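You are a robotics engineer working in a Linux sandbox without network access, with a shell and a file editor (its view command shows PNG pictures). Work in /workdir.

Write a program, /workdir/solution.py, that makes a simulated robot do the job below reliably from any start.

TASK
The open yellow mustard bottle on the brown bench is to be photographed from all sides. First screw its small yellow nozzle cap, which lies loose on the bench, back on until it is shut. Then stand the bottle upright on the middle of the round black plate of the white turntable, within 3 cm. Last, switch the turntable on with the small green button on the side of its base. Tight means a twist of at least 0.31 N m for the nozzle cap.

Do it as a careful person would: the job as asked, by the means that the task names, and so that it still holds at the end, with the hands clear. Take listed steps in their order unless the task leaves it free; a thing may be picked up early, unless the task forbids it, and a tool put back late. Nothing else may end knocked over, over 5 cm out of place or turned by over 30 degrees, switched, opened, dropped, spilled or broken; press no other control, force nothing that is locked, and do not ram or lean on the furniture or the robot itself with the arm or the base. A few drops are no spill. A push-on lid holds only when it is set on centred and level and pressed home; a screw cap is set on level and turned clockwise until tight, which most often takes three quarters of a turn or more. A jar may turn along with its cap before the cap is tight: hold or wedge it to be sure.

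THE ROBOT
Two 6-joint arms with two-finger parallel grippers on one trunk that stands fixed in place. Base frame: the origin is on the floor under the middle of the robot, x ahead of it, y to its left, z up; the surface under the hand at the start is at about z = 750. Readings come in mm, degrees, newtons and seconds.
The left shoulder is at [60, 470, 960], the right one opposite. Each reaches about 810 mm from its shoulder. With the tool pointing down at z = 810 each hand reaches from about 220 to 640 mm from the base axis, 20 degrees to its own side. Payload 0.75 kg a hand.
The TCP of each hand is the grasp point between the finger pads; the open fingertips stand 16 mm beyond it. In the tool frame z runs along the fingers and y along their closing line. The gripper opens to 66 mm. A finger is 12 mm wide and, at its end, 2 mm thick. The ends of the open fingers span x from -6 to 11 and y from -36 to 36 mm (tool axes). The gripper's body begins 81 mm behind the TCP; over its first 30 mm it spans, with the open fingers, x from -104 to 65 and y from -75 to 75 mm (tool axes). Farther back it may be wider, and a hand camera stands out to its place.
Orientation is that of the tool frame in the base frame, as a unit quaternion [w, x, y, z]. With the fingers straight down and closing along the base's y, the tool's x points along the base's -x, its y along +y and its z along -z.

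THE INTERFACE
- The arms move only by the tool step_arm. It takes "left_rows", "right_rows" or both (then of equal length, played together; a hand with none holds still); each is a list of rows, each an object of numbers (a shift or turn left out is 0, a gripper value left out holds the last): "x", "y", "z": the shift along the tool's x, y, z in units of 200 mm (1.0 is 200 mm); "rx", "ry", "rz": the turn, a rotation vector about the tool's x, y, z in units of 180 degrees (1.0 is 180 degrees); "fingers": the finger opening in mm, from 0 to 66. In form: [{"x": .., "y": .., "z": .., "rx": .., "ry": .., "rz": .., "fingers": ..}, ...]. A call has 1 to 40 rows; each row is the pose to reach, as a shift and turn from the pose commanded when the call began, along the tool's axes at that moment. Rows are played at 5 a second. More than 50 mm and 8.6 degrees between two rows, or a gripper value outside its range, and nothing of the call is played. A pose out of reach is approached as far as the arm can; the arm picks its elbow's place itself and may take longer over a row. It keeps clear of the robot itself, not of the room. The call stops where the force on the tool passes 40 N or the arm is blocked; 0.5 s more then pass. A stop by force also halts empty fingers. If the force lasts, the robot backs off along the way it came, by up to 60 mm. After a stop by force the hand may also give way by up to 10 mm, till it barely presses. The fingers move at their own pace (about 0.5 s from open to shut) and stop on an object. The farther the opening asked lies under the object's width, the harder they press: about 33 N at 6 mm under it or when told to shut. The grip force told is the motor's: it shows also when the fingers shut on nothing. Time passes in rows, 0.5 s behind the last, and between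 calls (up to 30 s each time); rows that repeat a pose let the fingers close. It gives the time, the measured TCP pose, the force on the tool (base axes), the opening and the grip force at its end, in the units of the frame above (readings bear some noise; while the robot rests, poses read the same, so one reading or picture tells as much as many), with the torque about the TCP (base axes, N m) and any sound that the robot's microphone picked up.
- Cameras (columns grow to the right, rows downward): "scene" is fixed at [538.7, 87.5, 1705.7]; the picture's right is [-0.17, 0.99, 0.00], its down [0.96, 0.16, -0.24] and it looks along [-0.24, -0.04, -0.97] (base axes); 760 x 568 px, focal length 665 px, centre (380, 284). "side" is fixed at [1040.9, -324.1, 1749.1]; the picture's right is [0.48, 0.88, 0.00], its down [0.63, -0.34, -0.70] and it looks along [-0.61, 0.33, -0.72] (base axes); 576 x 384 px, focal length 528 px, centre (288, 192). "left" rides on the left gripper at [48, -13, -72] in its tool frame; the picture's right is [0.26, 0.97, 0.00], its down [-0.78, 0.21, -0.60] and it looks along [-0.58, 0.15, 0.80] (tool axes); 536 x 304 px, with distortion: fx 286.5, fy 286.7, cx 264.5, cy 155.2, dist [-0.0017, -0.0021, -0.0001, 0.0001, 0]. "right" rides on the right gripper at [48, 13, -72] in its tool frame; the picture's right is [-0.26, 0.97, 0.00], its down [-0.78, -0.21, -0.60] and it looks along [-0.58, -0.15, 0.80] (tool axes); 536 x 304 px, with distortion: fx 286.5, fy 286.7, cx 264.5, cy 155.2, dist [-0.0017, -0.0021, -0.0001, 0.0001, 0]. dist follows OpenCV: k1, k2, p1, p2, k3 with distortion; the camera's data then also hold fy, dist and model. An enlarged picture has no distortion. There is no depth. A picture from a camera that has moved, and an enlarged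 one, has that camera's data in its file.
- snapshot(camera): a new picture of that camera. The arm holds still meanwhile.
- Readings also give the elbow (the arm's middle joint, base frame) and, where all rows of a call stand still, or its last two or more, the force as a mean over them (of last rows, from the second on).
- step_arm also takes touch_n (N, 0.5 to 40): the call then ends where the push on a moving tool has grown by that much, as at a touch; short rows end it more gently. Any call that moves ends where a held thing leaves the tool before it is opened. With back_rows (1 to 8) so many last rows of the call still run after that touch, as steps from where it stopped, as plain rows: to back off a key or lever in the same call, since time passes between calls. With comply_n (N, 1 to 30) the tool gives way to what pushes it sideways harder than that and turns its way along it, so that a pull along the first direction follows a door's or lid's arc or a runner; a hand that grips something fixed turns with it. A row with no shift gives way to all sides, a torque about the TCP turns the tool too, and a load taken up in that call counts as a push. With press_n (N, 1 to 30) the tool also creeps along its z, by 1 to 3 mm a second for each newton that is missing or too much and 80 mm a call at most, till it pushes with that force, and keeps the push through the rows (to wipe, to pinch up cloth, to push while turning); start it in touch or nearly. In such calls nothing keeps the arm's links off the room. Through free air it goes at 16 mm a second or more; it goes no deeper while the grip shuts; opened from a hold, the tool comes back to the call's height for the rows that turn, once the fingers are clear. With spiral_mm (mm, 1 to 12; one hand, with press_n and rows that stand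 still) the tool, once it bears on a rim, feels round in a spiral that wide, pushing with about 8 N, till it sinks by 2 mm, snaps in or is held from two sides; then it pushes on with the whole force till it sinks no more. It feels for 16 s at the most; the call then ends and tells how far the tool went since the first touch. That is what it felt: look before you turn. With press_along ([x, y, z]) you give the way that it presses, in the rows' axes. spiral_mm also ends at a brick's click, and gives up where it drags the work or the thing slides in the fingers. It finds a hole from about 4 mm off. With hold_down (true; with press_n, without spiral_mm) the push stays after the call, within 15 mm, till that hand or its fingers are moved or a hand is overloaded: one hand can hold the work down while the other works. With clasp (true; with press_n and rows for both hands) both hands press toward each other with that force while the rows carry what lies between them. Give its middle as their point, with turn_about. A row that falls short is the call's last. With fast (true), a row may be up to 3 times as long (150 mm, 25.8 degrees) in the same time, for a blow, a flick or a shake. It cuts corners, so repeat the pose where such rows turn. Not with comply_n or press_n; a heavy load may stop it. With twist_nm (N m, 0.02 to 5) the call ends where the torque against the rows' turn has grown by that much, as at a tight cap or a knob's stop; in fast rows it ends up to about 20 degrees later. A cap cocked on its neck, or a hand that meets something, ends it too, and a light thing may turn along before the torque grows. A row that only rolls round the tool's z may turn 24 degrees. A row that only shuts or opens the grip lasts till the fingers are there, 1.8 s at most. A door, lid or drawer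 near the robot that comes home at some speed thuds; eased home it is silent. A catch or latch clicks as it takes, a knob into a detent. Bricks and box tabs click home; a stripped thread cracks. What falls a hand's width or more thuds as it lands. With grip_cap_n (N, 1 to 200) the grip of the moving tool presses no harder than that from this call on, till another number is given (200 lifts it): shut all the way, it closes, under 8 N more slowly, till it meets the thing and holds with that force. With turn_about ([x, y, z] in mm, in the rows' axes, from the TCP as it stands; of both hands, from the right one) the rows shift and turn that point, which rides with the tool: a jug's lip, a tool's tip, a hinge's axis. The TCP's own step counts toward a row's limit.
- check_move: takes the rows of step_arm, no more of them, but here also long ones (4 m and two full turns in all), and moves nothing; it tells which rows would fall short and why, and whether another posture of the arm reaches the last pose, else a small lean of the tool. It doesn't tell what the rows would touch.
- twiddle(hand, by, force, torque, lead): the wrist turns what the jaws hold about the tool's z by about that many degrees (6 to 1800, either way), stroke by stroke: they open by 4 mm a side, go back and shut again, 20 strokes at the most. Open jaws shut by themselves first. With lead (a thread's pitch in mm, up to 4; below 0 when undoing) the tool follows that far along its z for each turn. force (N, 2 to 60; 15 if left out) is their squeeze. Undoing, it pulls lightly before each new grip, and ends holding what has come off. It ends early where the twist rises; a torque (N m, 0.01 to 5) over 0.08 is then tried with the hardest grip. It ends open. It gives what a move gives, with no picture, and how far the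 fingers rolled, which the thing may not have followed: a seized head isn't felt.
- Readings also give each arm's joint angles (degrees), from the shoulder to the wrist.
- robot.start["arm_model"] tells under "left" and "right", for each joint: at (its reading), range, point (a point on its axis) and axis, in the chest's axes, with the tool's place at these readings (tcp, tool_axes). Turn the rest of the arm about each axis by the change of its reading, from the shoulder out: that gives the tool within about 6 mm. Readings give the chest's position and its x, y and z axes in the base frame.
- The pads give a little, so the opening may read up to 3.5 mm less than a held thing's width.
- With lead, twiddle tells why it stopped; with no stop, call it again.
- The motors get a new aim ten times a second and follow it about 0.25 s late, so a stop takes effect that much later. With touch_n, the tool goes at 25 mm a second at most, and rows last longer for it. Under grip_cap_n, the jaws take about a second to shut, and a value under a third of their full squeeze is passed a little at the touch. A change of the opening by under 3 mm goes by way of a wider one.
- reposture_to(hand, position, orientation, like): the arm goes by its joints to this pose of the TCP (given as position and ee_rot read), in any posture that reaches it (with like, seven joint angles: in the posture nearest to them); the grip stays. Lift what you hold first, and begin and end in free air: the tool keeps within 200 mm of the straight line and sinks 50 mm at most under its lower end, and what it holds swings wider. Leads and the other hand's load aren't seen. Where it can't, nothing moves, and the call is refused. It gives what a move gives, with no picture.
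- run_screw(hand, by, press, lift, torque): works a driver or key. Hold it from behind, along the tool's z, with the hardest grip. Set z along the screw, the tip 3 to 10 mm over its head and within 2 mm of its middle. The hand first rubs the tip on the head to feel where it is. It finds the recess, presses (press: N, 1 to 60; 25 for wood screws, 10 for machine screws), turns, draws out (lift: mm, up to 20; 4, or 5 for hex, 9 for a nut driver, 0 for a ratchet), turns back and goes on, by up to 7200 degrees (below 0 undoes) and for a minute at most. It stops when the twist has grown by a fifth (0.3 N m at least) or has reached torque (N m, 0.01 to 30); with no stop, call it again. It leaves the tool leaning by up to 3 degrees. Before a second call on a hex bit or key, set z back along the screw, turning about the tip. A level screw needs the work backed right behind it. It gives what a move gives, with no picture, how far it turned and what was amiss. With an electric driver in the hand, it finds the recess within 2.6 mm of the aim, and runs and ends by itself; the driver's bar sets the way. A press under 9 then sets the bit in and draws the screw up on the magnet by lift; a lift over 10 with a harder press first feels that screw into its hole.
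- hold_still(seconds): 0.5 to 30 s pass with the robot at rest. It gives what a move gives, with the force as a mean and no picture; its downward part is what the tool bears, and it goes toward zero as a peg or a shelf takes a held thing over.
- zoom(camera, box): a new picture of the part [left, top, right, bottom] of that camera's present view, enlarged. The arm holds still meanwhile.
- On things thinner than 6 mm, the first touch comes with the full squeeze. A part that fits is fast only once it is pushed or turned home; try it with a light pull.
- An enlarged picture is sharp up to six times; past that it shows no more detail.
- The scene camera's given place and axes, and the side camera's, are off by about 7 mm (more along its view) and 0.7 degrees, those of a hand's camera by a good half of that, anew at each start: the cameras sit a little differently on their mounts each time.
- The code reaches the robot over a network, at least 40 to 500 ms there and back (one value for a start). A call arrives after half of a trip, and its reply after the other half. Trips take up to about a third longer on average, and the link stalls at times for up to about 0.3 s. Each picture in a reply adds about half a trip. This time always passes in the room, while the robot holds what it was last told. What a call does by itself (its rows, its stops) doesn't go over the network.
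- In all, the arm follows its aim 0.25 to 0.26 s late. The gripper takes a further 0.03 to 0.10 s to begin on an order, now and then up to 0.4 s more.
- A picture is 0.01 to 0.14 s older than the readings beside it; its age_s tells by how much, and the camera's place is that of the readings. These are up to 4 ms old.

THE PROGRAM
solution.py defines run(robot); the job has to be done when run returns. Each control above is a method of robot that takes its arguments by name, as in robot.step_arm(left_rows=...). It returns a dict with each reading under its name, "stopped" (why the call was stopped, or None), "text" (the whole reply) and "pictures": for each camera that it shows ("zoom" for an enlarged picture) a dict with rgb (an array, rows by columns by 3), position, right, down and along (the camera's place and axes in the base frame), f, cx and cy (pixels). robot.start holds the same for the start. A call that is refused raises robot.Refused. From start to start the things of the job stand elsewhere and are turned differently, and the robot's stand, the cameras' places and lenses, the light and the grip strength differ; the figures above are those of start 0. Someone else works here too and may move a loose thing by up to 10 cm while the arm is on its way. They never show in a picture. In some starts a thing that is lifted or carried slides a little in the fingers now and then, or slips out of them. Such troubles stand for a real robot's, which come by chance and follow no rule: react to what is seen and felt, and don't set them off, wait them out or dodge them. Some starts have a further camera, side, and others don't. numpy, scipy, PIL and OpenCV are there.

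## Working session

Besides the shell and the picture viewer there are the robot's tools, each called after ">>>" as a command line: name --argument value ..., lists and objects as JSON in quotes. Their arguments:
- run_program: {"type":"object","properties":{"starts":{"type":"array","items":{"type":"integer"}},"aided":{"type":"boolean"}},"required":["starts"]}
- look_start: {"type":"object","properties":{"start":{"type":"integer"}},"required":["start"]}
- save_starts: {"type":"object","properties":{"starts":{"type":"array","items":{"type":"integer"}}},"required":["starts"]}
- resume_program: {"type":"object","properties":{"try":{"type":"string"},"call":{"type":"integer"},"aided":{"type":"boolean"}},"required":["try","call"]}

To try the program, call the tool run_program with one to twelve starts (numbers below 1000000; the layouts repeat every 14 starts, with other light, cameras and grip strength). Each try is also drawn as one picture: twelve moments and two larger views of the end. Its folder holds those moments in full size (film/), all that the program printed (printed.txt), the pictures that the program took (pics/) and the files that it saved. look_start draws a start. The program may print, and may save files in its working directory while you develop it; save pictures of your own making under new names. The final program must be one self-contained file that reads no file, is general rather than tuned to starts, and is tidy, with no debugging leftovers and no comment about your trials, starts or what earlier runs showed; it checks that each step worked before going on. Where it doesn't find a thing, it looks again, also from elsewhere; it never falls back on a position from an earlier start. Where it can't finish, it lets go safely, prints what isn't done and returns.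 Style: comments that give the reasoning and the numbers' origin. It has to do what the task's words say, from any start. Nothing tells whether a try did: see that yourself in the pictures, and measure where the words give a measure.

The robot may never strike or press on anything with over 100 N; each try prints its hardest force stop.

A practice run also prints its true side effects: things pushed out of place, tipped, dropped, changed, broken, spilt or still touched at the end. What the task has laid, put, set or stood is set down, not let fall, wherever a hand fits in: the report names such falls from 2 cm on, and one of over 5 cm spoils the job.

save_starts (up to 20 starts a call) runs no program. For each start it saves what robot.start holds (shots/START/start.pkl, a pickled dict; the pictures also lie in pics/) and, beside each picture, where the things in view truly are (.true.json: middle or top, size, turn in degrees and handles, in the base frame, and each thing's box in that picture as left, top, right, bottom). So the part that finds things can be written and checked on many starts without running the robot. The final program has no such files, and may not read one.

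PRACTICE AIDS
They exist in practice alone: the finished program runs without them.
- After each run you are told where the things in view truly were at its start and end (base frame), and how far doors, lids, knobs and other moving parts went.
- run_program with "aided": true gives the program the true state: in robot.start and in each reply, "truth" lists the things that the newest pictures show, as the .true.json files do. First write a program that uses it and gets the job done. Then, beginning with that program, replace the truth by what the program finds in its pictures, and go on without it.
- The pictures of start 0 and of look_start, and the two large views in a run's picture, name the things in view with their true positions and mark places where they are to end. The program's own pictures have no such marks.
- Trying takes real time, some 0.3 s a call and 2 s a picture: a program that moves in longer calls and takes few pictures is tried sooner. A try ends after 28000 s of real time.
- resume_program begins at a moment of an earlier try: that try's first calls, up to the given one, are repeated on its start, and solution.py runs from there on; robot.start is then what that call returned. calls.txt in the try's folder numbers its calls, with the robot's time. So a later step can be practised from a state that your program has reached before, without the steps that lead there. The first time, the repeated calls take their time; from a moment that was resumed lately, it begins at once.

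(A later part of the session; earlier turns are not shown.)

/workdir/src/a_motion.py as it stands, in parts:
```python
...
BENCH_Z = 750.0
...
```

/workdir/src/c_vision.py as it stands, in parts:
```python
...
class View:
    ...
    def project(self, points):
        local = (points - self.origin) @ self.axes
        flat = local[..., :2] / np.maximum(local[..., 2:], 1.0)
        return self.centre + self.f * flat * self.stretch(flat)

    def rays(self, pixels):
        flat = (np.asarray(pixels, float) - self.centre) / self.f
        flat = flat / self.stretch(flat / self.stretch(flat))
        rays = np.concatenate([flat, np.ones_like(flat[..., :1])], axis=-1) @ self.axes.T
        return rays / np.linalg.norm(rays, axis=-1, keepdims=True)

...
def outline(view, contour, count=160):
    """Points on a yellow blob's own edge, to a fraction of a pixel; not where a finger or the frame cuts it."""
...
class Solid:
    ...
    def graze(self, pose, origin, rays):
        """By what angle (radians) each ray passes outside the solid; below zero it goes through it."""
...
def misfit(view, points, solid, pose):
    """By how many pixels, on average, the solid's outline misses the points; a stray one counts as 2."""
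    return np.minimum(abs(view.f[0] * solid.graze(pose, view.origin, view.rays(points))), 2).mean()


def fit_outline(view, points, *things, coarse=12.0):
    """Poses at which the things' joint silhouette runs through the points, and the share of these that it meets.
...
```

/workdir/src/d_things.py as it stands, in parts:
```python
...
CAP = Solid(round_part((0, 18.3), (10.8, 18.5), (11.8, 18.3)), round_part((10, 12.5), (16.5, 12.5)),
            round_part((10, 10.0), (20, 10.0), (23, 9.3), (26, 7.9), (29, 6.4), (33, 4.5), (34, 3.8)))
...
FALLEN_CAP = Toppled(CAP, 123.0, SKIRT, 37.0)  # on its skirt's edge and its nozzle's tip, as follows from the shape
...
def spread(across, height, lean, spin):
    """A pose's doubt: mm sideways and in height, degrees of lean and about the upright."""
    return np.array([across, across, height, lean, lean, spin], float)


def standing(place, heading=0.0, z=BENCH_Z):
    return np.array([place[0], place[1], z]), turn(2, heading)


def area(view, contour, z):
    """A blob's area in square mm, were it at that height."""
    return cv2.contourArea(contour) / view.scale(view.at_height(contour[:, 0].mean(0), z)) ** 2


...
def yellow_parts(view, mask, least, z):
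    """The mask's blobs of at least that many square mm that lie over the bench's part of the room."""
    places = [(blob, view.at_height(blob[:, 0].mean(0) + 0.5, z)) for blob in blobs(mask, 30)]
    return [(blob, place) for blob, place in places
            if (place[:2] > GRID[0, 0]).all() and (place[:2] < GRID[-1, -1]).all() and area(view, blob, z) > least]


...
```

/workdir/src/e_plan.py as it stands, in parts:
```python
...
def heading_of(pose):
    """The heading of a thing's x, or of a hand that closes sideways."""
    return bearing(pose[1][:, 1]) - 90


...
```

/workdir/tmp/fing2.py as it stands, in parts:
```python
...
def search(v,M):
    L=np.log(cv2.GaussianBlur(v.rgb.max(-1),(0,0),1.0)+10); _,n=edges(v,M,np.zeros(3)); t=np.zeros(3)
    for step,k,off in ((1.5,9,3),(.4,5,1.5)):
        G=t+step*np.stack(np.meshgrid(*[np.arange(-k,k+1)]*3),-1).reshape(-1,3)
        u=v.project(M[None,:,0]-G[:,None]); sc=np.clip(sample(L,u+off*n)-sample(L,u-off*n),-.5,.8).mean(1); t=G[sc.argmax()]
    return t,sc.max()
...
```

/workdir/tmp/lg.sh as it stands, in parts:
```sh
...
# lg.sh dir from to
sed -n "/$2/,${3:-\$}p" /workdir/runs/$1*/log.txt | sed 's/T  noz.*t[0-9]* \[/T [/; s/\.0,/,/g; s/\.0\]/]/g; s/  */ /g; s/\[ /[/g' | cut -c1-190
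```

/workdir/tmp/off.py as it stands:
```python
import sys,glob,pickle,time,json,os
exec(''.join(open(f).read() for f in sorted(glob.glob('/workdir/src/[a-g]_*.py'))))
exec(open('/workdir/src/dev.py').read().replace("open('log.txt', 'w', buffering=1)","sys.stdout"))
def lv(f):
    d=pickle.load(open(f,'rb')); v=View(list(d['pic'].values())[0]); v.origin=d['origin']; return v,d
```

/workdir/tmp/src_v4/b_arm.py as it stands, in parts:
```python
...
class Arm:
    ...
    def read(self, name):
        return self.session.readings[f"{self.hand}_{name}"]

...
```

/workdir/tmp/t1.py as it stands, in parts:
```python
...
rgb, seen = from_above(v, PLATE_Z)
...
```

>>> run_program --starts '[142,139,136,137,141,143,145,147]' --aided true

```text
start 142: the program ran to its end; ended at 81 s after 74 calls; force stops 0; side effects: none; picture: runs/046_start142/film.png
truly, at the start (base frame, mm): mustard bottle middle [510.0, -114.0, 830.0], turned 180.0 degrees; photo turntable top [470.0, 150.0, 797.0], turned 0.0 degrees; turntable button middle [373.0, 92.0, 769.0], slid to -0.0 (shut 0.0, open 2.0); turntable plate middle [470.0, 150.0, 793.0], turned to -0.0 degrees (shut 0.0, open 90.0); photo turntable middle [470.0, 150.0, 768.0], turned -90.0 degrees; nozzle cap middle [400.0, -100.0, 767.0], turned 180.0 degrees; battery pack middle [576.0, 150.0, 769.0], turned -90.0 degrees; soup can middle [620.0, -200.0, 801.0], turned 180.0 degrees
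truly, at the end (base frame, mm): mustard bottle middle [510.0, -114.0, 830.0], turned 180.0 degrees; photo turntable top [470.0, 150.0, 797.0], turned 0.0 degrees; turntable button middle [373.0, 92.0, 769.0], slid to -0.0 (shut 0.0, open 2.0); nozzle cap middle [364.0, -256.0, 767.0], turned -142.0 degrees
truly, parts that move: turntable button slides from 0 (shut) to 2 (open) mm: -0 at the start, -0 to -0 on the way, -0 at the end; turntable plate turns from 0 (shut) to 90 (open) degrees: -0 at the start, -0 to -0 on the way, -0 at the end
inject 1 37 False
Setback: the right arm did not get where it was sent.
inject 2 45 False
upright again after step 3
Not done: the cap is not screwed tight.
Not done: the bottle is not on the plate's middle.
Not done: the turntable is not switched on.

start 139: the program ran to its end; ended at 80 s after 68 calls; force stops 0; side effects: none; picture: runs/046_start139/film.png
truly, at the start (base frame, mm): mustard bottle middle [377.0, 12.0, 830.0], turned 180.0 degrees; photo turntable top [570.0, 150.0, 797.0], turned 0.0 degrees; turntable button middle [473.0, 92.0, 769.0], slid to -0.0 (shut 0.0, open 2.0); nozzle cap middle [351.0, -180.0, 767.0], turned 180.0 degrees; turntable plate middle [570.0, 150.0, 793.0], turned to -0.0 degrees (shut 0.0, open 90.0); photo turntable middle [570.0, 150.0, 768.0], turned -90.0 degrees
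truly, at the end (base frame, mm): mustard bottle middle [377.0, 12.0, 830.0], turned 180.0 degrees; photo turntable top [570.0, 150.0, 797.0], turned 0.0 degrees
truly, parts that move: turntable button slides from 0 (shut) to 2 (open) mm: -0 at the start, -0 to -0 on the way, -0 at the end; turntable plate turns from 0 (shut) to 90 (open) degrees: -0 at the start, -0 to -0 on the way, -0 at the end
inject 1 45 False
upright again after step 3
Not done: the cap is not screwed tight.
Not done: the bottle is not on the plate's middle.
Not done: the turntable is not switched on.

start 136: the program ran to its end; ended at 124 s after 99 calls; force stops 0; side effects: none; picture: runs/046_start136/film.png
truly, at the start (base frame, mm): mustard bottle middle [316.0, -46.0, 830.0], turned 180.0 degrees; photo turntable top [520.0, 200.0, 797.0], turned 0.0 degrees; turntable button middle [423.0, 142.0, 769.0], slid to -0.0 (shut 0.0, open 2.0); nozzle cap middle [319.0, -130.0, 767.0], turned -180.0 degrees; turntable plate middle [520.0, 200.0, 793.0], turned to -0.0 degrees (shut 0.0, open 90.0); photo turntable middle [520.0, 200.0, 768.0], turned -90.0 degrees; soup can middle [539.0, -230.0, 801.0], turned 180.0 degrees; battery pack middle [626.0, 200.0, 769.0], turned -90.0 degrees
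truly, at the end (base frame, mm): mustard bottle middle [316.0, -46.0, 830.0], turned 180.0 degrees; photo turntable top [520.0, 200.0, 797.0], turned 0.0 degrees; nozzle cap middle [357.0, -265.0, 767.0], turned -79.0 degrees
truly, parts that move: turntable button slides from 0 (shut) to 2 (open) mm: -0 at the start, -0 to -0 on the way, -0 at the end; turntable plate turns from 0 (shut) to 90 (open) degrees: -0 at the start, -0 to -0 on the way, -0 at the end
inject 1 45 False
inject 2 45 True
upright again after step 4
Not done: the cap is not screwed tight.
Not done: the bottle is not on the plate's middle.
Not done: the turntable is not switched on.

start 137: the program ran to its end; ended at 82 s after 68 calls; force stops 0; side effects: none; picture: runs/046_start137/film.png
truly, at the start (base frame, mm): mustard bottle middle [484.0, -122.0, 830.0], turned 180.0 degrees; photo turntable top [470.0, 100.0, 797.0], turned 0.0 degrees; turntable button middle [373.0, 42.0, 769.0], slid to -0.0 (shut 0.0, open 2.0); turntable plate middle [470.0, 100.0, 793.0], turned to -0.0 degrees (shut 0.0, open 90.0); photo turntable middle [470.0, 100.0, 768.0], turned -90.0 degrees; nozzle cap middle [341.0, -230.0, 767.0], turned 180.0 degrees; soup can middle [561.0, -330.0, 801.0], turned 180.0 degrees; battery pack middle [576.0, 100.0, 769.0], turned -90.0 degrees
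truly, at the end (base frame, mm): mustard bottle middle [484.0, -122.0, 830.0], turned 180.0 degrees; photo turntable top [470.0, 100.0, 797.0], turned 0.0 degrees; turntable button middle [373.0, 42.0, 769.0], slid to -0.0 (shut 0.0, open 2.0); nozzle cap middle [331.0, -269.0, 762.0], turned -81.0 degrees; soup can middle [561.0, -330.0, 801.0], turned 180.0 degrees
truly, parts that move: turntable button slides from 0 (shut) to 2 (open) mm: -0 at the start, -0 to -0 on the way, -0 at the end; turntable plate turns from 0 (shut) to 90 (open) degrees: -0 at the start, -0 to -0 on the way, -0 at the end
inject 1 45 False
inject 2 45 True
upright again after step 3
Not done: the cap is not screwed tight.
Not done: the bottle is not on the plate's middle.
Not done: the turntable is not switched on.

start 141: the program ran to its end; ended at 93 s after 87 calls; force stops 1, the hardest at 40 N; side effects: none; picture: runs/046_start141/film.png
truly, at the start (base frame, mm): mustard bottle middle [444.0, -171.0, 830.0], turned 180.0 degrees; photo turntable top [470.0, 100.0, 797.0], turned 0.0 degrees; turntable button middle [373.0, 42.0, 769.0], slid to -0.0 (shut 0.0, open 2.0); turntable plate middle [470.0, 100.0, 793.0], turned to -0.0 degrees (shut 0.0, open 90.0); photo turntable middle [470.0, 100.0, 768.0], turned -90.0 degrees; battery pack middle [576.0, 100.0, 769.0], turned -90.0 degrees; nozzle cap middle [299.0, -230.0, 767.0], turned 180.0 degrees; soup can middle [519.0, -330.0, 801.0], turned 180.0 degrees
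truly, at the end (base frame, mm): mustard bottle middle [287.0, -6.0, 830.0], turned -94.0 degrees; photo turntable top [470.0, 100.0, 797.0], turned 0.0 degrees; turntable button middle [373.0, 42.0, 769.0], slid to -0.0 (shut 0.0, open 2.0); nozzle cap middle [307.0, -279.0, 763.0], turned -169.0 degrees; soup can middle [519.0, -330.0, 801.0], turned 180.0 degrees
truly, parts that move: turntable button slides from 0 (shut) to 2 (open) mm: -0 at the start, -0 to -0 on the way, -0 at the end; turntable plate turns from 0 (shut) to 90 (open) degrees: -0 at the start, -0 to -0 on the way, -0 at the end
inject 1 25 False
upright again after step 3
Not done: the cap is not screwed tight.
Not done: the bottle is not on the plate's middle.
Not done: the turntable is not switched on.

start 143: the program ran to its end; ended at 62 s after 43 calls; force stops 0; side effects: none; picture: runs/046_start143/film.png
truly, at the start (base frame, mm): mustard bottle middle [420.0, 56.0, 830.0], turned 180.0 degrees; photo turntable top [420.0, 200.0, 797.0], turned 0.0 degrees; turntable plate middle [420.0, 200.0, 793.0], turned to -0.0 degrees (shut 0.0, open 90.0); photo turntable middle [420.0, 200.0, 768.0], turned -90.0 degrees; battery pack middle [526.0, 200.0, 769.0], turned -90.0 degrees; nozzle cap middle [350.0, -188.0, 767.0], turned -180.0 degrees; soup can middle [570.0, -288.0, 801.0], turned 180.0 degrees
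truly, at the end (base frame, mm): mustard bottle middle [420.0, 56.0, 830.0], turned 180.0 degrees; photo turntable top [420.0, 200.0, 797.0], turned 0.0 degrees
truly, parts that move: turntable plate turns from 0 (shut) to 90 (open) degrees: -0 at the start, -0 to -0 on the way, -0 at the end; turntable button slides from 0 (shut) to 2 (open) mm: -0 at the start, -0 to -0 on the way, -0 at the end
inject 1 45 False
inject 2 43 False
Setback: the cap is not where it was seen before.
upright again after step 3
Not done: the cap is not screwed tight.
Not done: the bottle is not on the plate's middle.
Not done: the turntable is not switched on.

start 145: the program ran to its end; ended at 169 s after 138 calls; force stops 0; side effects: none; picture: runs/046_start145/film.png
truly, at the start (base frame, mm): mustard bottle middle [370.0, 26.0, 830.0], turned 180.0 degrees; photo turntable top [520.0, 200.0, 797.0], turned 0.0 degrees; turntable button middle [423.0, 142.0, 769.0], slid to -0.0 (shut 0.0, open 2.0); turntable plate middle [520.0, 200.0, 793.0], turned to -0.0 degrees (shut 0.0, open 90.0); photo turntable middle [520.0, 200.0, 768.0], turned -90.0 degrees; nozzle cap middle [308.0, -130.0, 767.0], turned 180.0 degrees; battery pack middle [626.0, 200.0, 769.0], turned -90.0 degrees; soup can middle [528.0, -230.0, 801.0], turned 180.0 degrees
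truly, at the end (base frame, mm): mustard bottle middle [370.0, 26.0, 830.0], turned 180.0 degrees; photo turntable top [520.0, 200.0, 797.0], turned 0.0 degrees; turntable button middle [423.0, 142.0, 769.0], slid to -0.0 (shut 0.0, open 2.0)
truly, parts that move: turntable button slides from 0 (shut) to 2 (open) mm: -0 at the start, -0 to -0 on the way, -0 at the end; turntable plate turns from 0 (shut) to 90 (open) degrees: -0 at the start, -0 to -0 on the way, -0 at the end
inject 1 45 False
inject 2 27 True
upright again after step 5
Not done: the cap is not screwed tight.
Not done: the bottle is not on the plate's middle.
Not done: the turntable is not switched on.

start 147: the program ran to its end; ended at 328 s after 257 calls; force stops 0; side effects: none; picture: runs/046_start147/film.png
truly, at the start (base frame, mm): mustard bottle middle [391.0, -55.0, 830.0], turned 180.0 degrees; photo turntable top [470.0, 150.0, 797.0], turned 0.0 degrees; turntable button middle [373.0, 92.0, 769.0], slid to -0.0 (shut 0.0, open 2.0); nozzle cap middle [287.0, -180.0, 767.0], turned -180.0 degrees; turntable plate middle [470.0, 150.0, 793.0], turned to -0.0 degrees (shut 0.0, open 90.0); photo turntable middle [470.0, 150.0, 768.0], turned -90.0 degrees; soup can middle [507.0, -280.0, 801.0], turned 180.0 degrees; battery pack middle [576.0, 150.0, 769.0], turned -90.0 degrees
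truly, at the end (base frame, mm): mustard bottle middle [339.0, -59.0, 830.0], turned -76.0 degrees; photo turntable top [470.0, 150.0, 797.0], turned 0.0 degrees; turntable button middle [373.0, 92.0, 769.0], slid to -0.0 (shut 0.0, open 2.0); nozzle cap middle [306.0, -261.0, 762.0], turned 128.0 degrees; soup can middle [507.0, -280.0, 801.0], turned 180.0 degrees
truly, parts that move: turntable button slides from 0 (shut) to 2 (open) mm: -0 at the start, -0 to -0 on the way, -0 at the end; turntable plate turns from 0 (shut) to 90 (open) degrees: -0 at the start, -0 to -0 on the way, -0 at the end
inject 1 45 False
inject 2 45 True
upright again after step 8
Not done: the cap is not screwed tight.
Not done: the bottle is not on the plate's middle.
Not done: the turntable is not switched on.
```

```bash
cd /workdir && for s in 142 139 136 137 141 143 145 147; do echo == $s; grep -E "survey|move cap|T (closed|down|open)|SETBACK|TEXT|INJECT|move (l|r)" runs/046_start$s/log.txt | sed 's/array//g; s/| mus.*//; s/survey ([^)]*)[^)]*)//; s/(\[[0-9., ]*797.\]), [-0-9]*)//; s/  */ /g' | uniq -f1 | cut -c1-100 | paste -sd' ' ; done
```

```text
== 142
[6] (([395., -83., 750.]), 0) ( 0 [6] INJECT [6] move cap 180 125 [ 358.2 -240. 775. ] 0 [17] T closed 35.8 noz [399.0, -98.0, 767.0] y-180.0 t0  [36] T down noz [391.0, -257.0, 774.0] y-155.0 t34  [39] T open noz [381.0, -267.0, 767.0] y-153.0 t0  [39] SETBACK the right arm did not get where it was sent [43] (([ 378., -249., 750.]), 0) ( 0 [43] INJECT [43] move cap 0 90 [ 363. -239.5 768. ] 10 [54] T closed 35.7 noz [382.0, -267.0, 767.0] y-152.0 t0  [68] T down noz [364.0, -256.0, 768.0] y-142.0 t2  [71] T open noz [364.0, -256.0, 767.0] y-142.0 t0  [74] (([ 360., -238., 750.]), 0) ( 0
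== 139
[5] (([ 345., -199., 750.]), 0) ( 49 [5] INJECT [5] move cap 90 55 [ 394.6 -196.9 771. ] -210 [16] T closed 36.0 noz [350.0, -179.0, 768.0] y-180.0 t1  [29] T down noz [409.0, -189.0, 771.0] y-122.0 t79  [32] T open noz [392.0, -189.0, 763.0] y-119.0 t123  [35] (([ 392., -215., 750.]), -233) ( FALLEN 49 [35] move cap 0 128 [ 399.8 -221.8 775. ] 82 [46] T closed 34.3 noz [391.0, -190.0, 763.0] y-120.0 t124  [62] T down noz [403.0, -189.0, 775.0] y146.0 t42  [65] T open noz [387.0, -207.0, 767.0] y155.0 t0  [68] (([ 381., -226., 750.]), 0) ( 49
== 136
[5] (([ 329., -131., 750.]), 0) ( 34 [5] INJECT [5] move cap 270 125 [ 358.5 -239.1 775. ] -30 [16] T closed 36.0 noz [320.0, -130.0, 767.0] y180.0 t0  [29] T down noz [350.0, -227.0, 771.0] y-119.0 t77  [32] T open noz [348.0, -215.0, 763.0] y-125.0 t123  [35] (([ 367., -217., 750.]), -186) ( FALLEN 34 [35] INJECT [35] move cap 0 90 [ 358.5 -237.4 774.5] -240 [46] T closed 35.4 noz [347.0, -218.0, 766.0] y-132.0 t123  [61] T down noz [342.0, -235.0, 762.0] y177.0 t123  [64] T open noz [349.0, -226.0, 762.0] y117.0 t123  [67] (([ 354., -247., 750.]), -238) ( FALLEN 34 [68] move cap 0 128 [ 360.9 -241.5 775. ] -238 [79] T closed 35.2 noz [335.0, -238.0, 763.0] y167.0 t125  [93] T down noz [340.0, -246.0, 775.0] y-96.0 t47  [96] T open noz [357.0, -265.0, 767.0] y-79.0 t0  [99] (([ 367., -267., 750.]), 0) ( 34
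== 137
[6] (([ 344., -221., 750.]), 0) ( 0 [6] INJECT [6] move cap 90 55 [ 336.9 -254.6 771. ] -240 [17] T closed 36.0 noz [344.0, -229.0, 767.0] y179.0 t0  [30] T down noz [346.0, -276.0, 771.0] y-150.0 t79  [33] T open noz [351.0, -257.0, 763.0] y-167.0 t123  [36] (([ 356., -261., 750.]), -227) ( FALLEN 0 [36] INJECT [36] move cap 180 90 [ 342.8 -259. 774.5] 20 [47] T closed 35.5 noz [347.0, -262.0, 764.0] y-152.0 t124  [62] T down noz [330.0, -270.0, 762.0] y-80.0 t123  [65] T open noz [331.0, -269.0, 762.0] y-81.0 t123  [68] (([ 340., -258., 750.]), 0) ( 0
== 141
[6] (([ 304., -236., 750.]), 0) ( 0 [6] INJECT [6] move cap 120 125 [ 300. -261.8 775. ] 90 [21] T closed 36.0 noz [299.0, -230.0, 768.0] y-180.0 t0  [34] TEXT step_arm stopped in row 3 (right hand): the force on the tool passed its limit at 40 N (th [35] T down noz [307.0, -257.0, 772.0] y168.0 t74  [38] T open noz [307.0, -279.0, 763.0] y-169.0 t123  [41] (([ 309., -278., 750.]), 0) ( 0 [41] move right 70 -1 0 30 [290. -20. 750.] 85 [54] T closed 53.7 noz [307.0, -279.0, 763.0] y-169.0 t123  [80] T down noz [307.0, -279.0, 763.0] y-169.0 t123  [83] T open noz [307.0, -279.0, 763.0] y-169.0 t123  [87] (([ 310., -278., 750.]), 0) ( 0
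== 143
[6] (([ 351., -184., 750.]), 0) ( 38 [6] INJECT [6] move cap 90 55 [ 414.6 -156.9 771. ] -210 [17] T closed 36.3 noz [349.0, -188.0, 767.0] y180.0 t0  [31] T down noz [419.0, -148.0, 771.0] y-116.0 t78  [34] T open noz [389.0, -111.0, 763.0] y155.0 t123  [37] (([ 390., -100., 750.]), 0) ( 38 [37] INJECT [37] move cap 0 90 [ 423. -160.5 768. ] -10 [40] SETBACK the cap is not where it was seen before [43] (([ 390., -100., 750.]), 0) ( 38
== 145
[6] (([ 315., -134., 750.]), 0) ( 0 [6] INJECT [6] move cap 90 55 [ 394.6 -176.9 771. ] -210 [17] T closed 36.0 noz [312.0, -130.0, 767.0] y180.0 t0  [31] T down noz [401.0, -181.0, 771.0] y-118.0 t79  [34] T open noz [392.0, -168.0, 763.0] y-121.0 t123  [37] (([ 409., -173., 750.]), -191) ( FALLEN 0 [37] INJECT [37] move cap 0 90 [ 403. -179.5 774.5] 10 [50] T closed 35.8 noz [392.0, -166.0, 764.0] y-120.0 t123  [66] T down noz [408.0, -172.0, 762.0] y85.0 t123  [69] T open noz [411.0, -181.0, 763.0] y64.0 t123  [72] (([ 406., -180., 750.]), 12) ( FALLEN 0 [73] (([ 406., -179., 750.]), 11) ( FALLEN 0 [73] move cap 0 90 [ 397. -180. 774.5] -180 [84] T closed 35.6 noz [409.0, -175.0, 763.0] y84.0 t125  [100] T down noz [383.0, -176.0, 762.0] y-107.0 t123  [103] T open noz [382.0, -186.0, 763.0] y-105.0 t123  [106] (([ 397., -195., 750.]), -211) ( FALLEN 0 [107] move cap 0 128 [ 400.4 -201.7 775. ] -256 [118] T closed 35.1 noz [381.0, -185.0, 762.0] y-103.0 t123  [132] T down noz [375.0, -185.0, 775.0] y175.0 t43  [135] T open noz [380.0, -195.0, 767.0] y168.0 t0  [138] (([ 387., -199., 750.]), 0) ( 0
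== 147
[7] (([ 292., -186., 750.]), 0) ( 0 [7] INJECT [7] move cap 300 125 [ 339.1 -238.5 775. ] -60 [24] T closed 36.1 noz [290.0, -177.0, 768.0] y180.0 t2  [36] T down noz [320.0, -239.0, 770.0] y-161.0 t81  [39] T open noz [309.0, -232.0, 763.0] y-129.0 t123  [42] (([ 315., -247., 750.]), -263) ( FALLEN 0 [42] INJECT [42] move cap 0 90 [ 338.5 -237.4 774.5] -240 [53] T closed 35.8 noz [311.0, -231.0, 764.0] y-119.0 t123  [67] T down noz [330.0, -226.0, 762.0] y-99.0 t123  [70] T open noz [319.0, -227.0, 762.0] y-41.0 t123  [73] (([ 322., -242., 750.]), 77) ( FALLEN 0 [74] move cap 180 90 [ 322.2 -238. 774.5] 41 [85] T closed 35.5 noz [322.0, -228.0, 764.0] y-37.0 t123  [101] T down noz [308.0, -242.0, 762.0] y103.0 t123  [104] T open noz [302.0, -234.0, 763.0] y80.0 t123  [107] (([ 324., -259., 750.]), -186) ( FALLEN 0 [108] move cap 180 90 [ 322.3 -258.1 774.5] 39 [119] T closed 35.9 noz [309.0, -252.0, 762.0] y105.0 t124  [133] T down noz [304.0, -259.0, 762.0] y146.0 t122  [136] T open noz [303.0, -256.0, 763.0] y145.0 t123  [139] (([ 315., -255., 750.]), -137) ( FALLEN 0 [140] (([ 314., -258., 750.]), 0) ( 0 [140] move right 70 0 0 30 [330. -80. 750.] -259 [153] T closed 54.0 noz [303.0, -256.0, 763.0] y145.0 t123  [181] T down noz [303.0, -256.0, 763.0] y145.0 t123  [184] T open noz [303.0, -256.0, 763.0] y145.0 t123  [188] (([ 315., -255., 750.]), -136) ( FALLEN 0 [189] (([ 315., -255., 750.]), -138) ( FALLEN 0 [189] move cap 180 90 [ 322.3 -258.1 774.5] 39 [202] T closed 35.7 noz [305.0, -259.0, 765.0] y144.0 t123  [217] T down noz [309.0, -262.0, 762.0] y134.0 t122  [220] T open noz [311.0, -261.0, 762.0] y134.0 t123  [223] (([ 323., -260., 750.]), -137) ( FALLEN 0 [224] move cap 180 90 [ 322.3 -258.1 774.5] 39 [237] T closed 36.2 noz [312.0, -263.0, 764.0] y133.0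 t123  [251] T down noz [306.0, -263.0, 763.0] y127.0 t122  [254] T open noz [306.0, -261.0, 762.0] y128.0 t123  [257] (([ 318., -264., 750.]), 0) ( 0
```

```bash
cd /workdir && sed -n '/^\[28\]/,/^\[36\]/p' runs/046_start141/log.txt | cut -c1-170; grep -B7 SETBACK runs/046_start142/log.txt | head -0; grep " mv r" runs/046_start142/log.txt | sed -n 7,12p | cut -c1-140; cat > tmp/t14.py <<'EOF'
exec(open('/workdir/tmp/off.py').read())
from PIL import Image
ims=[]
for f,xy in (('137/f068',(340,-258)),('141/f041',(309,-278)),('143/f037',(390,-100)),('147/f140',(314,-258))):
    v,D=lv(f'runs/046_start{f}.pkl'); c=v.project(np.array([*xy,765.])).astype(int)
    im=cv2.resize(v.rgb[c[1]-25:c[1]+25,c[0]-25:c[0]+25].clip(0,255).astype(np.uint8),(300,300),interpolation=cv2.INTER_CUBIC)
    for blob, place in yellow_parts(v, v.yellow, 450, BENCH_Z + 12):
        if np.linalg.norm(place[:2]-xy)<20:
            P=outline(v,blob); r=[]
            for p in P: cv2.circle(im,tuple(((p-c+25)*6).astype(int).tolist()),1,(255,0,0))
            for S,h in [(CAP,0)]+[(FALLEN_CAP,h) for h in range(0,360,60)]:
                (p,),sh=fit_outline(v,P,(S,standing(place,h),spread(10,.1,.5,30)),coarse=5); r.append(round(misfit(v,P,S,p),2))
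            print(f,r,'view tilt',round(np.degrees(np.arccos(-v.rays(c)[2]))))
    ims.append(im)
Image.fromarray(np.hstack(ims)).save('tmp/fallen.png')
EOF
python3 tmp/t14.py
```

```text
[28]    T across noz [296.0, -262.0, 829.0] y155.0 t37 | mus [444.0, -171.0, 830.0] y180.0 t0 [-148.  -91.   -1.]
[29]    mv r [ 299.  -251.7  794.6] err [ 0.3 -1.5 -1. ] [-0.6 -0.  -0.8] q [  20   18  142   87   38 -149] 36.0 
[30]    T across noz [307.0, -259.0, 786.0] y170.0 t78 | mus [444.0, -171.0, 830.0] y180.0 t0 [-137.  -88.  -44.]
[31]      down [ 298.5 -252.8  787.2] -1.4 [-0.7, 1.9, 6.5] [-0.2  0.1 -0.3 -0.2  0.5  0.1] 
[32]      down [ 296.9 -253.2  780.5] -2.1 [-3.4, -0.1, 6.2] [-0.2  0.  -0.6 -0.5  0.4  0.4] 
[33]      down [ 297.5 -252.9  779.4] 2.8 [-12.8, -9.3, 24.4] [ 0.2  0.8 -0.7  0.2 -0.4  0.1] 
[34]    TEXT step_arm stopped in row 3 (right hand): the force on the tool passed its limit at 40 N (the readings are from after the stop); the commanded pose is now the 
[34]      down [ 298.1 -250.3  779.5] -0.3 [1.3, 0.9, 0.6] [0. 0. 0. 0. 0. 0.] stopped in row 3 (right hand): the force on the tool passed its limit at 40 N (the readings
[35]    T down noz [307.0, -257.0, 772.0] y168.0 t74 | mus [444.0, -171.0, 830.0] y180.0 t0 [-137.  -86.  -58.]
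[38]    T open noz [307.0, -279.0, 763.0] y-169.0 t123 | mus [444.0, -171.0, 830.0] y180.0 t0 [-137. -108.  -67.]
[40]    mv r [ 261.6 -519.3 1071.9] err [ 1.6  0.7 -8.1] [0.6 1.5 0.6] q [-14 -28 114   0  95   0] 66.0 
[41] survey (array([ 451., -177.,  750.]), -1) (array([ 309., -278.,  750.]), 0) (array([480.,  95., 797.]), -1)  0
[41] capping margin -94.0
[41] better 41.0
[41] move right 70 -1 0 30 [290. -20. 750.] 85
[42]    mv r [ 321.4 -179.  1054.6] err [-1.2 -3.7 -5.4] [-0.9  0.8  0. ] q [ 56  -1  94 -17  77  59] 66.0 
[43]    mv r [ 320.1 -176.6  883.3] err [-2.5 -1.3 -1.9] [-0.3  0.2  0. ] q [ 57  10 116 -24  46  73] 66.0 
[44]     fit bottle [0.99, 1.0] [ 447.9 -166.9  754.2] up [-1.7  2.2] hd 1
[45]    mv r [ 348.8 -163.6  863.8] err [ 2.5  2.3 -0.2] [ 0.6 -0.  -0.3] q [ 55  16 112 -27  44  72] 66.0 
[46]     fit bottle [0.99, 0.99] [ 447.7 -166.4  753.3] up [-2.1  2. ] hd 3
[47]    mv r [ 374.8 -165.9  852.6] err [-0.1  2.2  0.2] [-0.1 -0.2  0.4] q [ 52  19 110 -28  41  67] 66.0 
[48]     fit bottle [1.0, 1.0] [ 446.8 -167.7  752.5] up [-2.3  2.2] hd 3
[48]      steer [ 0.7 -1.3 -0.3] [0.3 0.  0.6]
[49]    mv r [ 407.9 -171.8  850.8] err [-1.2 -4.1 -0.5] [-0.4  0.1  0. ] q [ 48  22 105 -26  42  63] 66.0 
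[50]     fit bottle [0.99, 0.99] [ 446.  -169.5  751.2] up [-1.9  2.2] hd 3
[51]    mv r [ 443.6 -166.9  851.9] err [-0.8  0.9  1.5] [-0.1 -0.1  0. ] q [ 45  26  97 -24  44  57] 66.0 
[52]    T before closing noz [307.0, -279.0, 763.0] y-169.0 t123 | mus [444.0, -171.0, 830.0] y180.0 t0 [-137. -108.  -67.]
[54]    T closed 53.7 noz [307.0, -279.0, 763.0] y-169.0 t123 | mus [444.0, -171.0, 830.0] y-180.0 t0 [-137. -108.  -67.]
[55]    mv r [ 444.4 -166.9  886.6] err [0.5 0.  4.6] [ 0.2  0.  -0.1] q [ 45  23  95 -21  49  54] 53.7 
[56]     fit bottle [0.53] [ 446.6 -171.8  785.9] up [-2.1  3.2] hd 3
[56]    in-hand [ 0.2 -2.7  0.1] 53.7 100
[57]    T lifted noz [307.0, -279.0, 763.0] y-169.0 t123 | mus [444.0, -170.0, 865.0] y-180.0 t0 [-137. -109. -102.]
[58]    mv r [ 416.6 -142.4  884.4] err [-0.7 -0.9 -1.4] [ 0.1  0.1 -0. ] q [ 48  21  99 -18  44  42] 53.7 
[59]     fit bottle [0.88] [ 419.3 -144.6  782.2] up [-1.9  1.4] hd 17
[59]    in-hand [ 0.3 -0.6 -1.3] 53.7 100
[60]    mv r [ 391.2 -116.5  883.9] err [ 1.  -0.4 -1.2] [ 0.1 -0.2 -0.4] q [ 51  20 101 -15  40  29] 53.7 
[61]     fit bottle [1.0, 0.49] [ 395.2 -117.9  781.7] up [-2.7  0.9] hd 31
[61]    in-hand [ 0.7 -0.5 -1.3] 53.7 100
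[62]    mv r [362.7 -91.5 884.3] err [-0.5 -0.8  0. ] [-0.  -0.1  0.5] q [ 53  19 102  -8  38  12] 53.7 
[63]     fit bottle [1.0] [366.5 -91.6 782.3] up [-2.7  0.3] hd 46
[63]    in-hand [ 0.5  0.2 -1.2] 53.7 99
[64]    mv r [335.8 -64.  890.5] err [-0.3  1.3  7. ] [ 0.5 -0.3 -0. ] q [ 56  19 101  -1  38  -4] 53.7 
[65]     fit bottle [0.98, 0.6] [340.3 -61.7 788.5] up [-3.2 -1. ] hd 60
[65]    in-hand [ 0.8  0.9 -1.2] 53.7 99
[66]    mv r [307.9 -40.2 880.5] err [-1.1 -0.4 -2.3] [-0.6  0.4  0.2] q [ 59  22  99   6  39 -20] 53.7 
[67]     fit bottle [0.99] [310.5 -39.4 778.3] up [-2.1 -0.2] hd 75
[67]    in-hand [ 0.2  0.6 -1.4] 53.7 99
[68]    mv r [282.  -14.5 881.2] err [ 0.1 -0.1 -0.8] [ 0.1 -0.3 -0.1] q [ 61  23  96  12  41 -36] 53.7 
[69]     fit bottle [1.0, 0.66] [285.2 -11.2 779. ] up [-2.5 -1.8] hd 89
[69]    in-hand [-0.2  1.2 -1.3] 53.7 99
[70]    T carried noz [307.0, -279.0, 763.0] y-169.0 t123 | mus [284.0, -14.0, 864.0] y-94.0 t3 [  23. -265. -101.]
[71]      down [282.3 -13.  877.9] -2.5 [-2.1, -2.4, 1.1] [ 0.  -0.7 -0.6  0.4  0.  -0.3] 
[72]      down [283.2 -11.6 873.5] -0.9 [1.7, 1.1, 2.7] [ 0.1 -0.7 -0.4  0.1  0.2 -0.2] 
[73]      down [281.8 -12.6 865.8] -2.6 [-1.1, -3.9, 0.3] [-0.1 -0.7 -0.5  0.4  0.  -0.5] 
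[74]      down [282.  -12.4 861. ] -1.4 [-0.8, 0.5, 2.0] [ 0.  -0.7 -0.3  0.2 -0.4 -0.1] 
[75]      down [282.2 -12.3 855.9] -0.5 [0.3, 1.4, 1.5] [ 0.  -0.7 -0.3  0.2 -0.4  0. ] 
[76]      down [282.4 -11.7 849.8] -0.6 [0.1, 1.8, 1.9] [-0.  -0.8 -0.1  0.6 -0.4 -0.5] 
[77]      down [282.9 -10.3 849.1] 4.7 [0.6, 1.3, 5.6] [ 0.1 -0.2 -0.  -0.1 -0.5 -0.2] 
[78]      down [283.3  -7.8 847.8] 9.4 [-0.6, 0.6, 9.1] [ 0.   0.2  0.1 -0.3 -0.2 -0.6] 
[79]      down [284.2  -6.3 847.4] 15.0 [-1.2, -1.3, 15.4] [-0.1  0.7  0.3  0.1 -0.3 -0.9] 
[80]    T down noz [307.0, -279.0, 763.0] y-169.0 t123 | mus [287.0, -6.0, 830.0] y-94.0 t0 [  20. -273.  -67.]
[83]    T open noz [307.0, -279.0, 763.0] y-169.0 t123 | mus [287.0, -6.0, 830.0] y-94.0 t0 [  20. -273.  -67.]
[84]    mv r [ 280.9 -137.5  884.2] err [ 0.1 -1.3  1.5] [ 0.1  0.3 -0.1] q [ 50   6 122  23  33 -56] 66.1 
[86]    mv r [ 263.6 -519.8 1076.3] err [ 3.6  0.2 -3.7] [0.3 0.7 0.4] q [-14 -28 113   0  95   1] 66.1 
[87] survey (array([296., -10., 750.]), 85) (array([ 310., -278.,  750.]), 0) (array([480.,  95., 797.]), 0)  0
[19]    mv r [ 403.8 -122.3  801.8] err [-1.1 -0.4 -2.1] [-0.3  0.5 -0.1] q [ 57  32 105 -59  36 -75] 35.8 
[21]    mv r [ 377.2 -280.6  828.8] err [-1.7 -1.9  1.2] [-0.5 -0.  -0. ] q [  31   17  114   -1   48 -149] 35.8 
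[24]    mv r [ 376.1 -277.2  829.5] err [-2.8  1.5  1.9] [   0.6   -2.  -151. ] q [  32   17  114   -2   48 -175] 35.8 
[42]    mv r [ 263.1 -520.4 1076.7] err [ 3.1 -0.4 -3.3] [-0.1  0.7  0.4] q [-14 -28 113   0  95   1] 65.7 
[44]    mv r [ 318.5 -252.6 1055.1] err [-2.2 -3.8 -4.9] [-0.6  0.8 -0.1] q [40 -3 95  0 89 40] 65.7 
[45]    mv r [ 319.9 -249.1  897.8] err [-0.8 -0.3 -0.2] [-0.3  0.4 -0.1] q [ 40   5 116   0  59  40] 65.7 
137/f068 [0.6, 1.22, 0.95, 1.05, 0.57, 0.74, 0.87] view tilt 14
141/f041 [0.62, 1.3, 0.98, 0.95, 0.63, 0.76, 0.63] view tilt 15
143/f037 [0.66, 0.8, 0.83, 0.77, 0.75, 0.46, 0.64] view tilt 6
147/f140 [0.62, 0.82, 1.22, 1.15, 0.95, 0.32, 0.81] view tilt 12
```

View /workdir/tmp/fallen.png

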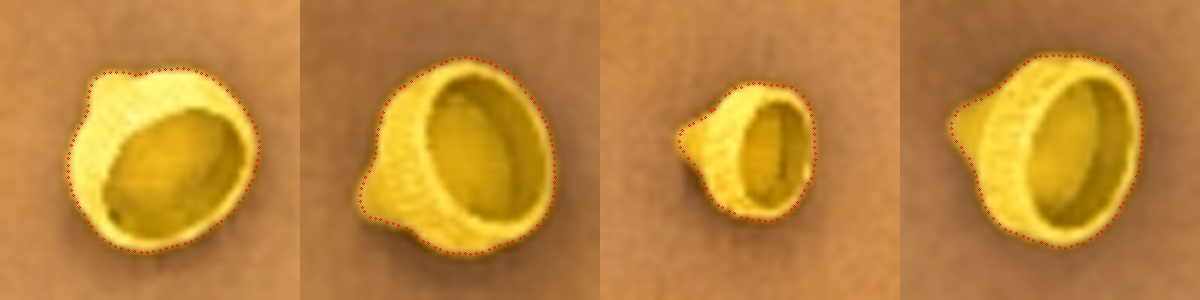

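```bash
cd /workdir && cat > tmp/t15.py <<'EOF'
exec(open('/workdir/tmp/off.py').read())
import re
from multiprocessing import Pool
def dlog(*a): pass
def mis(v,P,S,p):
    m=np.clip(v.f[0]*S.graze(p,v.origin,v.rays(P)),-2.5,2.5); return np.std(m)
def one(a):
    f,xy,truth=a; v,D=lv(f)
    for blob, place in yellow_parts(v, v.yellow, 450, BENCH_Z + 12):
        if np.linalg.norm(place[:2]-xy)<20 and area(v,blob,762)<1800:
            P=outline(v,blob); r=[]
            for S,h in [(CAP,0)]+[(FALLEN_CAP,h) for h in range(0,360,20)]:
                (p,),sh=fit_outline(v,P,(S,standing(place,h),spread(10,.1,.5,10)),coarse=5); r.append((round(mis(v,P,S,p),2),round(heading_of(p)),h))
            return truth,round(r[0][0]/min(r[1:])[0],2),f[5:-4],r[0][0],min(r[1:])
J=[]
for d in sorted(glob.glob('runs/04[02456]_*')):
    t=0;last=None
    for l in open(d+'/log.txt'):
        m=re.search(r'noz \[[^]]*\] y\S+ t(\d+)',l)
        if m: t=int(m.group(1))
        if '] survey' in l and l.count('array')==3:
            xy=np.array(eval('['+re.findall(r'array\(\[([^]]*)\]',l)[1]+']'))[:2]
            if last is None or np.linalg.norm(xy-last)>4: J.append((f"{d}/f{int(l[1:].split(']')[0]):03d}.pkl",xy,t>100))
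            last=xy
with Pool(os.cpu_count()) as p: R=[r for r in p.map(one,J) if r]
F=sorted(r for r in R if r[0]); U=sorted(r for r in R if not r[0])
print(len(F),len(U),os.cpu_count()); [print(r) for r in F]; [print(r) for r in U[-6:]]; print(np.percentile([r[3] for r in U],[50,90,100]))
EOF
OMP_NUM_THREADS=1 timeout 570 python3 tmp/t15.py
```

```text
20 59 2
(True, 2.14, '046_start143/f037', 0.75, (0.35, -96, 260))
(True, 2.78, '046_start141/f041', 0.75, (0.27, -94, 260))
(True, 3.0, '046_start137/f068', 0.63, (0.21, -157, 200))
(True, 3.19, '045_start147/f548', 0.86, (0.27, -92, 260))
(True, 3.39, '046_start136/f035', 0.95, (0.28, -184, 180))
(True, 3.42, '045_start147/f602', 0.89, (0.26, -118, 240))
(True, 3.64, '046_start147/f139', 0.8, (0.22, -140, 220))
(True, 3.72, '045_start145/f108', 1.08, (0.29, -77, 280))
(True, 3.72, '045_start147/f146', 0.93, (0.25, -100, 260))
(True, 4.09, '046_start147/f257', 0.9, (0.22, -146, 220))
(True, 4.43, '046_start137/f036', 1.24, (0.28, -226, 140))
(True, 4.5, '046_start136/f067', 1.08, (0.24, -239, 120))
(True, 4.53, '046_start147/f223', 0.86, (0.19, -141, 220))
(True, 5.07, '046_start145/f106', 1.47, (0.29, -212, 140))
(True, 5.3, '046_start139/f035', 1.06, (0.2, -235, 120))
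(True, 5.68, '046_start147/f107', 1.25, (0.22, -186, 180))
(True, 6.2, '046_start145/f072', 1.24, (0.2, 11, 0))
(True, 6.48, '046_start145/f037', 1.36, (0.21, -192, 160))
(True, 7.09, '046_start147/f042', 1.56, (0.22, -263, 100))
(True, 7.7, '046_start147/f073', 1.54, (0.2, 77, 80))
(False, 0.8, '042_start126/f005', 0.32, (0.4, -140, 220))
(False, 0.95, '044_start139/f005', 0.2, (0.21, -141, 220))
(False, 0.95, '045_start139/f005', 0.2, (0.21, -141, 220))
(False, 0.95, '046_start139/f005', 0.2, (0.21, -140, 220))
(False, 1.08, '042_start125/f007', 0.26, (0.24, -159, 200))
(False, 1.47, '046_start139/f068', 0.25, (0.17, -121, 240))
[0.2 0.2 0.3]
```

```bash
cd /workdir && ls && ls src tmp | head -120 && wc -l src/*.py && cat build.sh
```

```text
build.sh
pics
runs
shots
solution.py
src
start0
tmp
src:
a_motion.py
b_arm.py
c_vision.py
d_things.py
dev.py
e_plan.py
f_hand.py
g_job.py

tmp:
an1.py
an2.py
an3.py
an4.py
an5.py
an6.py
capset.py
capst.py
e1.py
e10.py
e11.py
e12.py
e13.py
e14.py
e15.py
e16.py
e17.py
e2.py
e20.py
e21.py
e22.py
e23.py
e24.py
e25.py
e3.py
e4.py
e5.py
e6.py
e7.py
e8.py
e9.py
ed1.py
ed2.py
ed3.py
ed4.py
fallen.png
fing.py
fing2.py
layouts.pkl
lg.sh
lib0.py
m.png
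m0.png
m1.png
m2.png
m3.png
mont.py
none.txt
o00.png
o01.png
o02.png
o03.png
o04.png
o05.png
o06.png
o07.png
o08.png
o09.png
o1.png
o10.png
o11.png
o12.png
o13.png
o14.png
o15.png
o16.png
o17.png
o18.png
o19.png
o2.png
o7.png
off.py
plat.py
q1.py
q2.py
q3.py
q4.py
q5.py
q6.py
q7.py
reg.py
res.py
shape1.pkl
shape1.py
shape2.pkl
shape3.py
slides.py
sol_v1_dev.py
sol_v2_dev.py
src_ctx3
src_v2
src_v3
src_v4
sub.py
summ.py
sv.sh
t1.py
t10.py
t11.py
t12.py
t13.py
t14.py
t15.py
t2.py
t3.py
t4.py
t5.py
t6.py
t7.py
  111 src/a_motion.py
  151 src/b_arm.py
  201 src/c_vision.py
  246 src/d_things.py
   65 src/dev.py
  371 src/e_plan.py
  151 src/f_hand.py
  514 src/g_job.py
 1810 total
#!/bin/bash
# ./build.sh [final | extra.py]
cd /workdir
if [ "$1" = final ]; then cat src/[a-z]_*.py | grep -v '# DEV$' > solution.py
else cat src/[a-z]_*.py src/dev.py $1 > solution.py; fi
python3 -m py_compile solution.py && wc -l solution.py; rm -rf __pycache__
```

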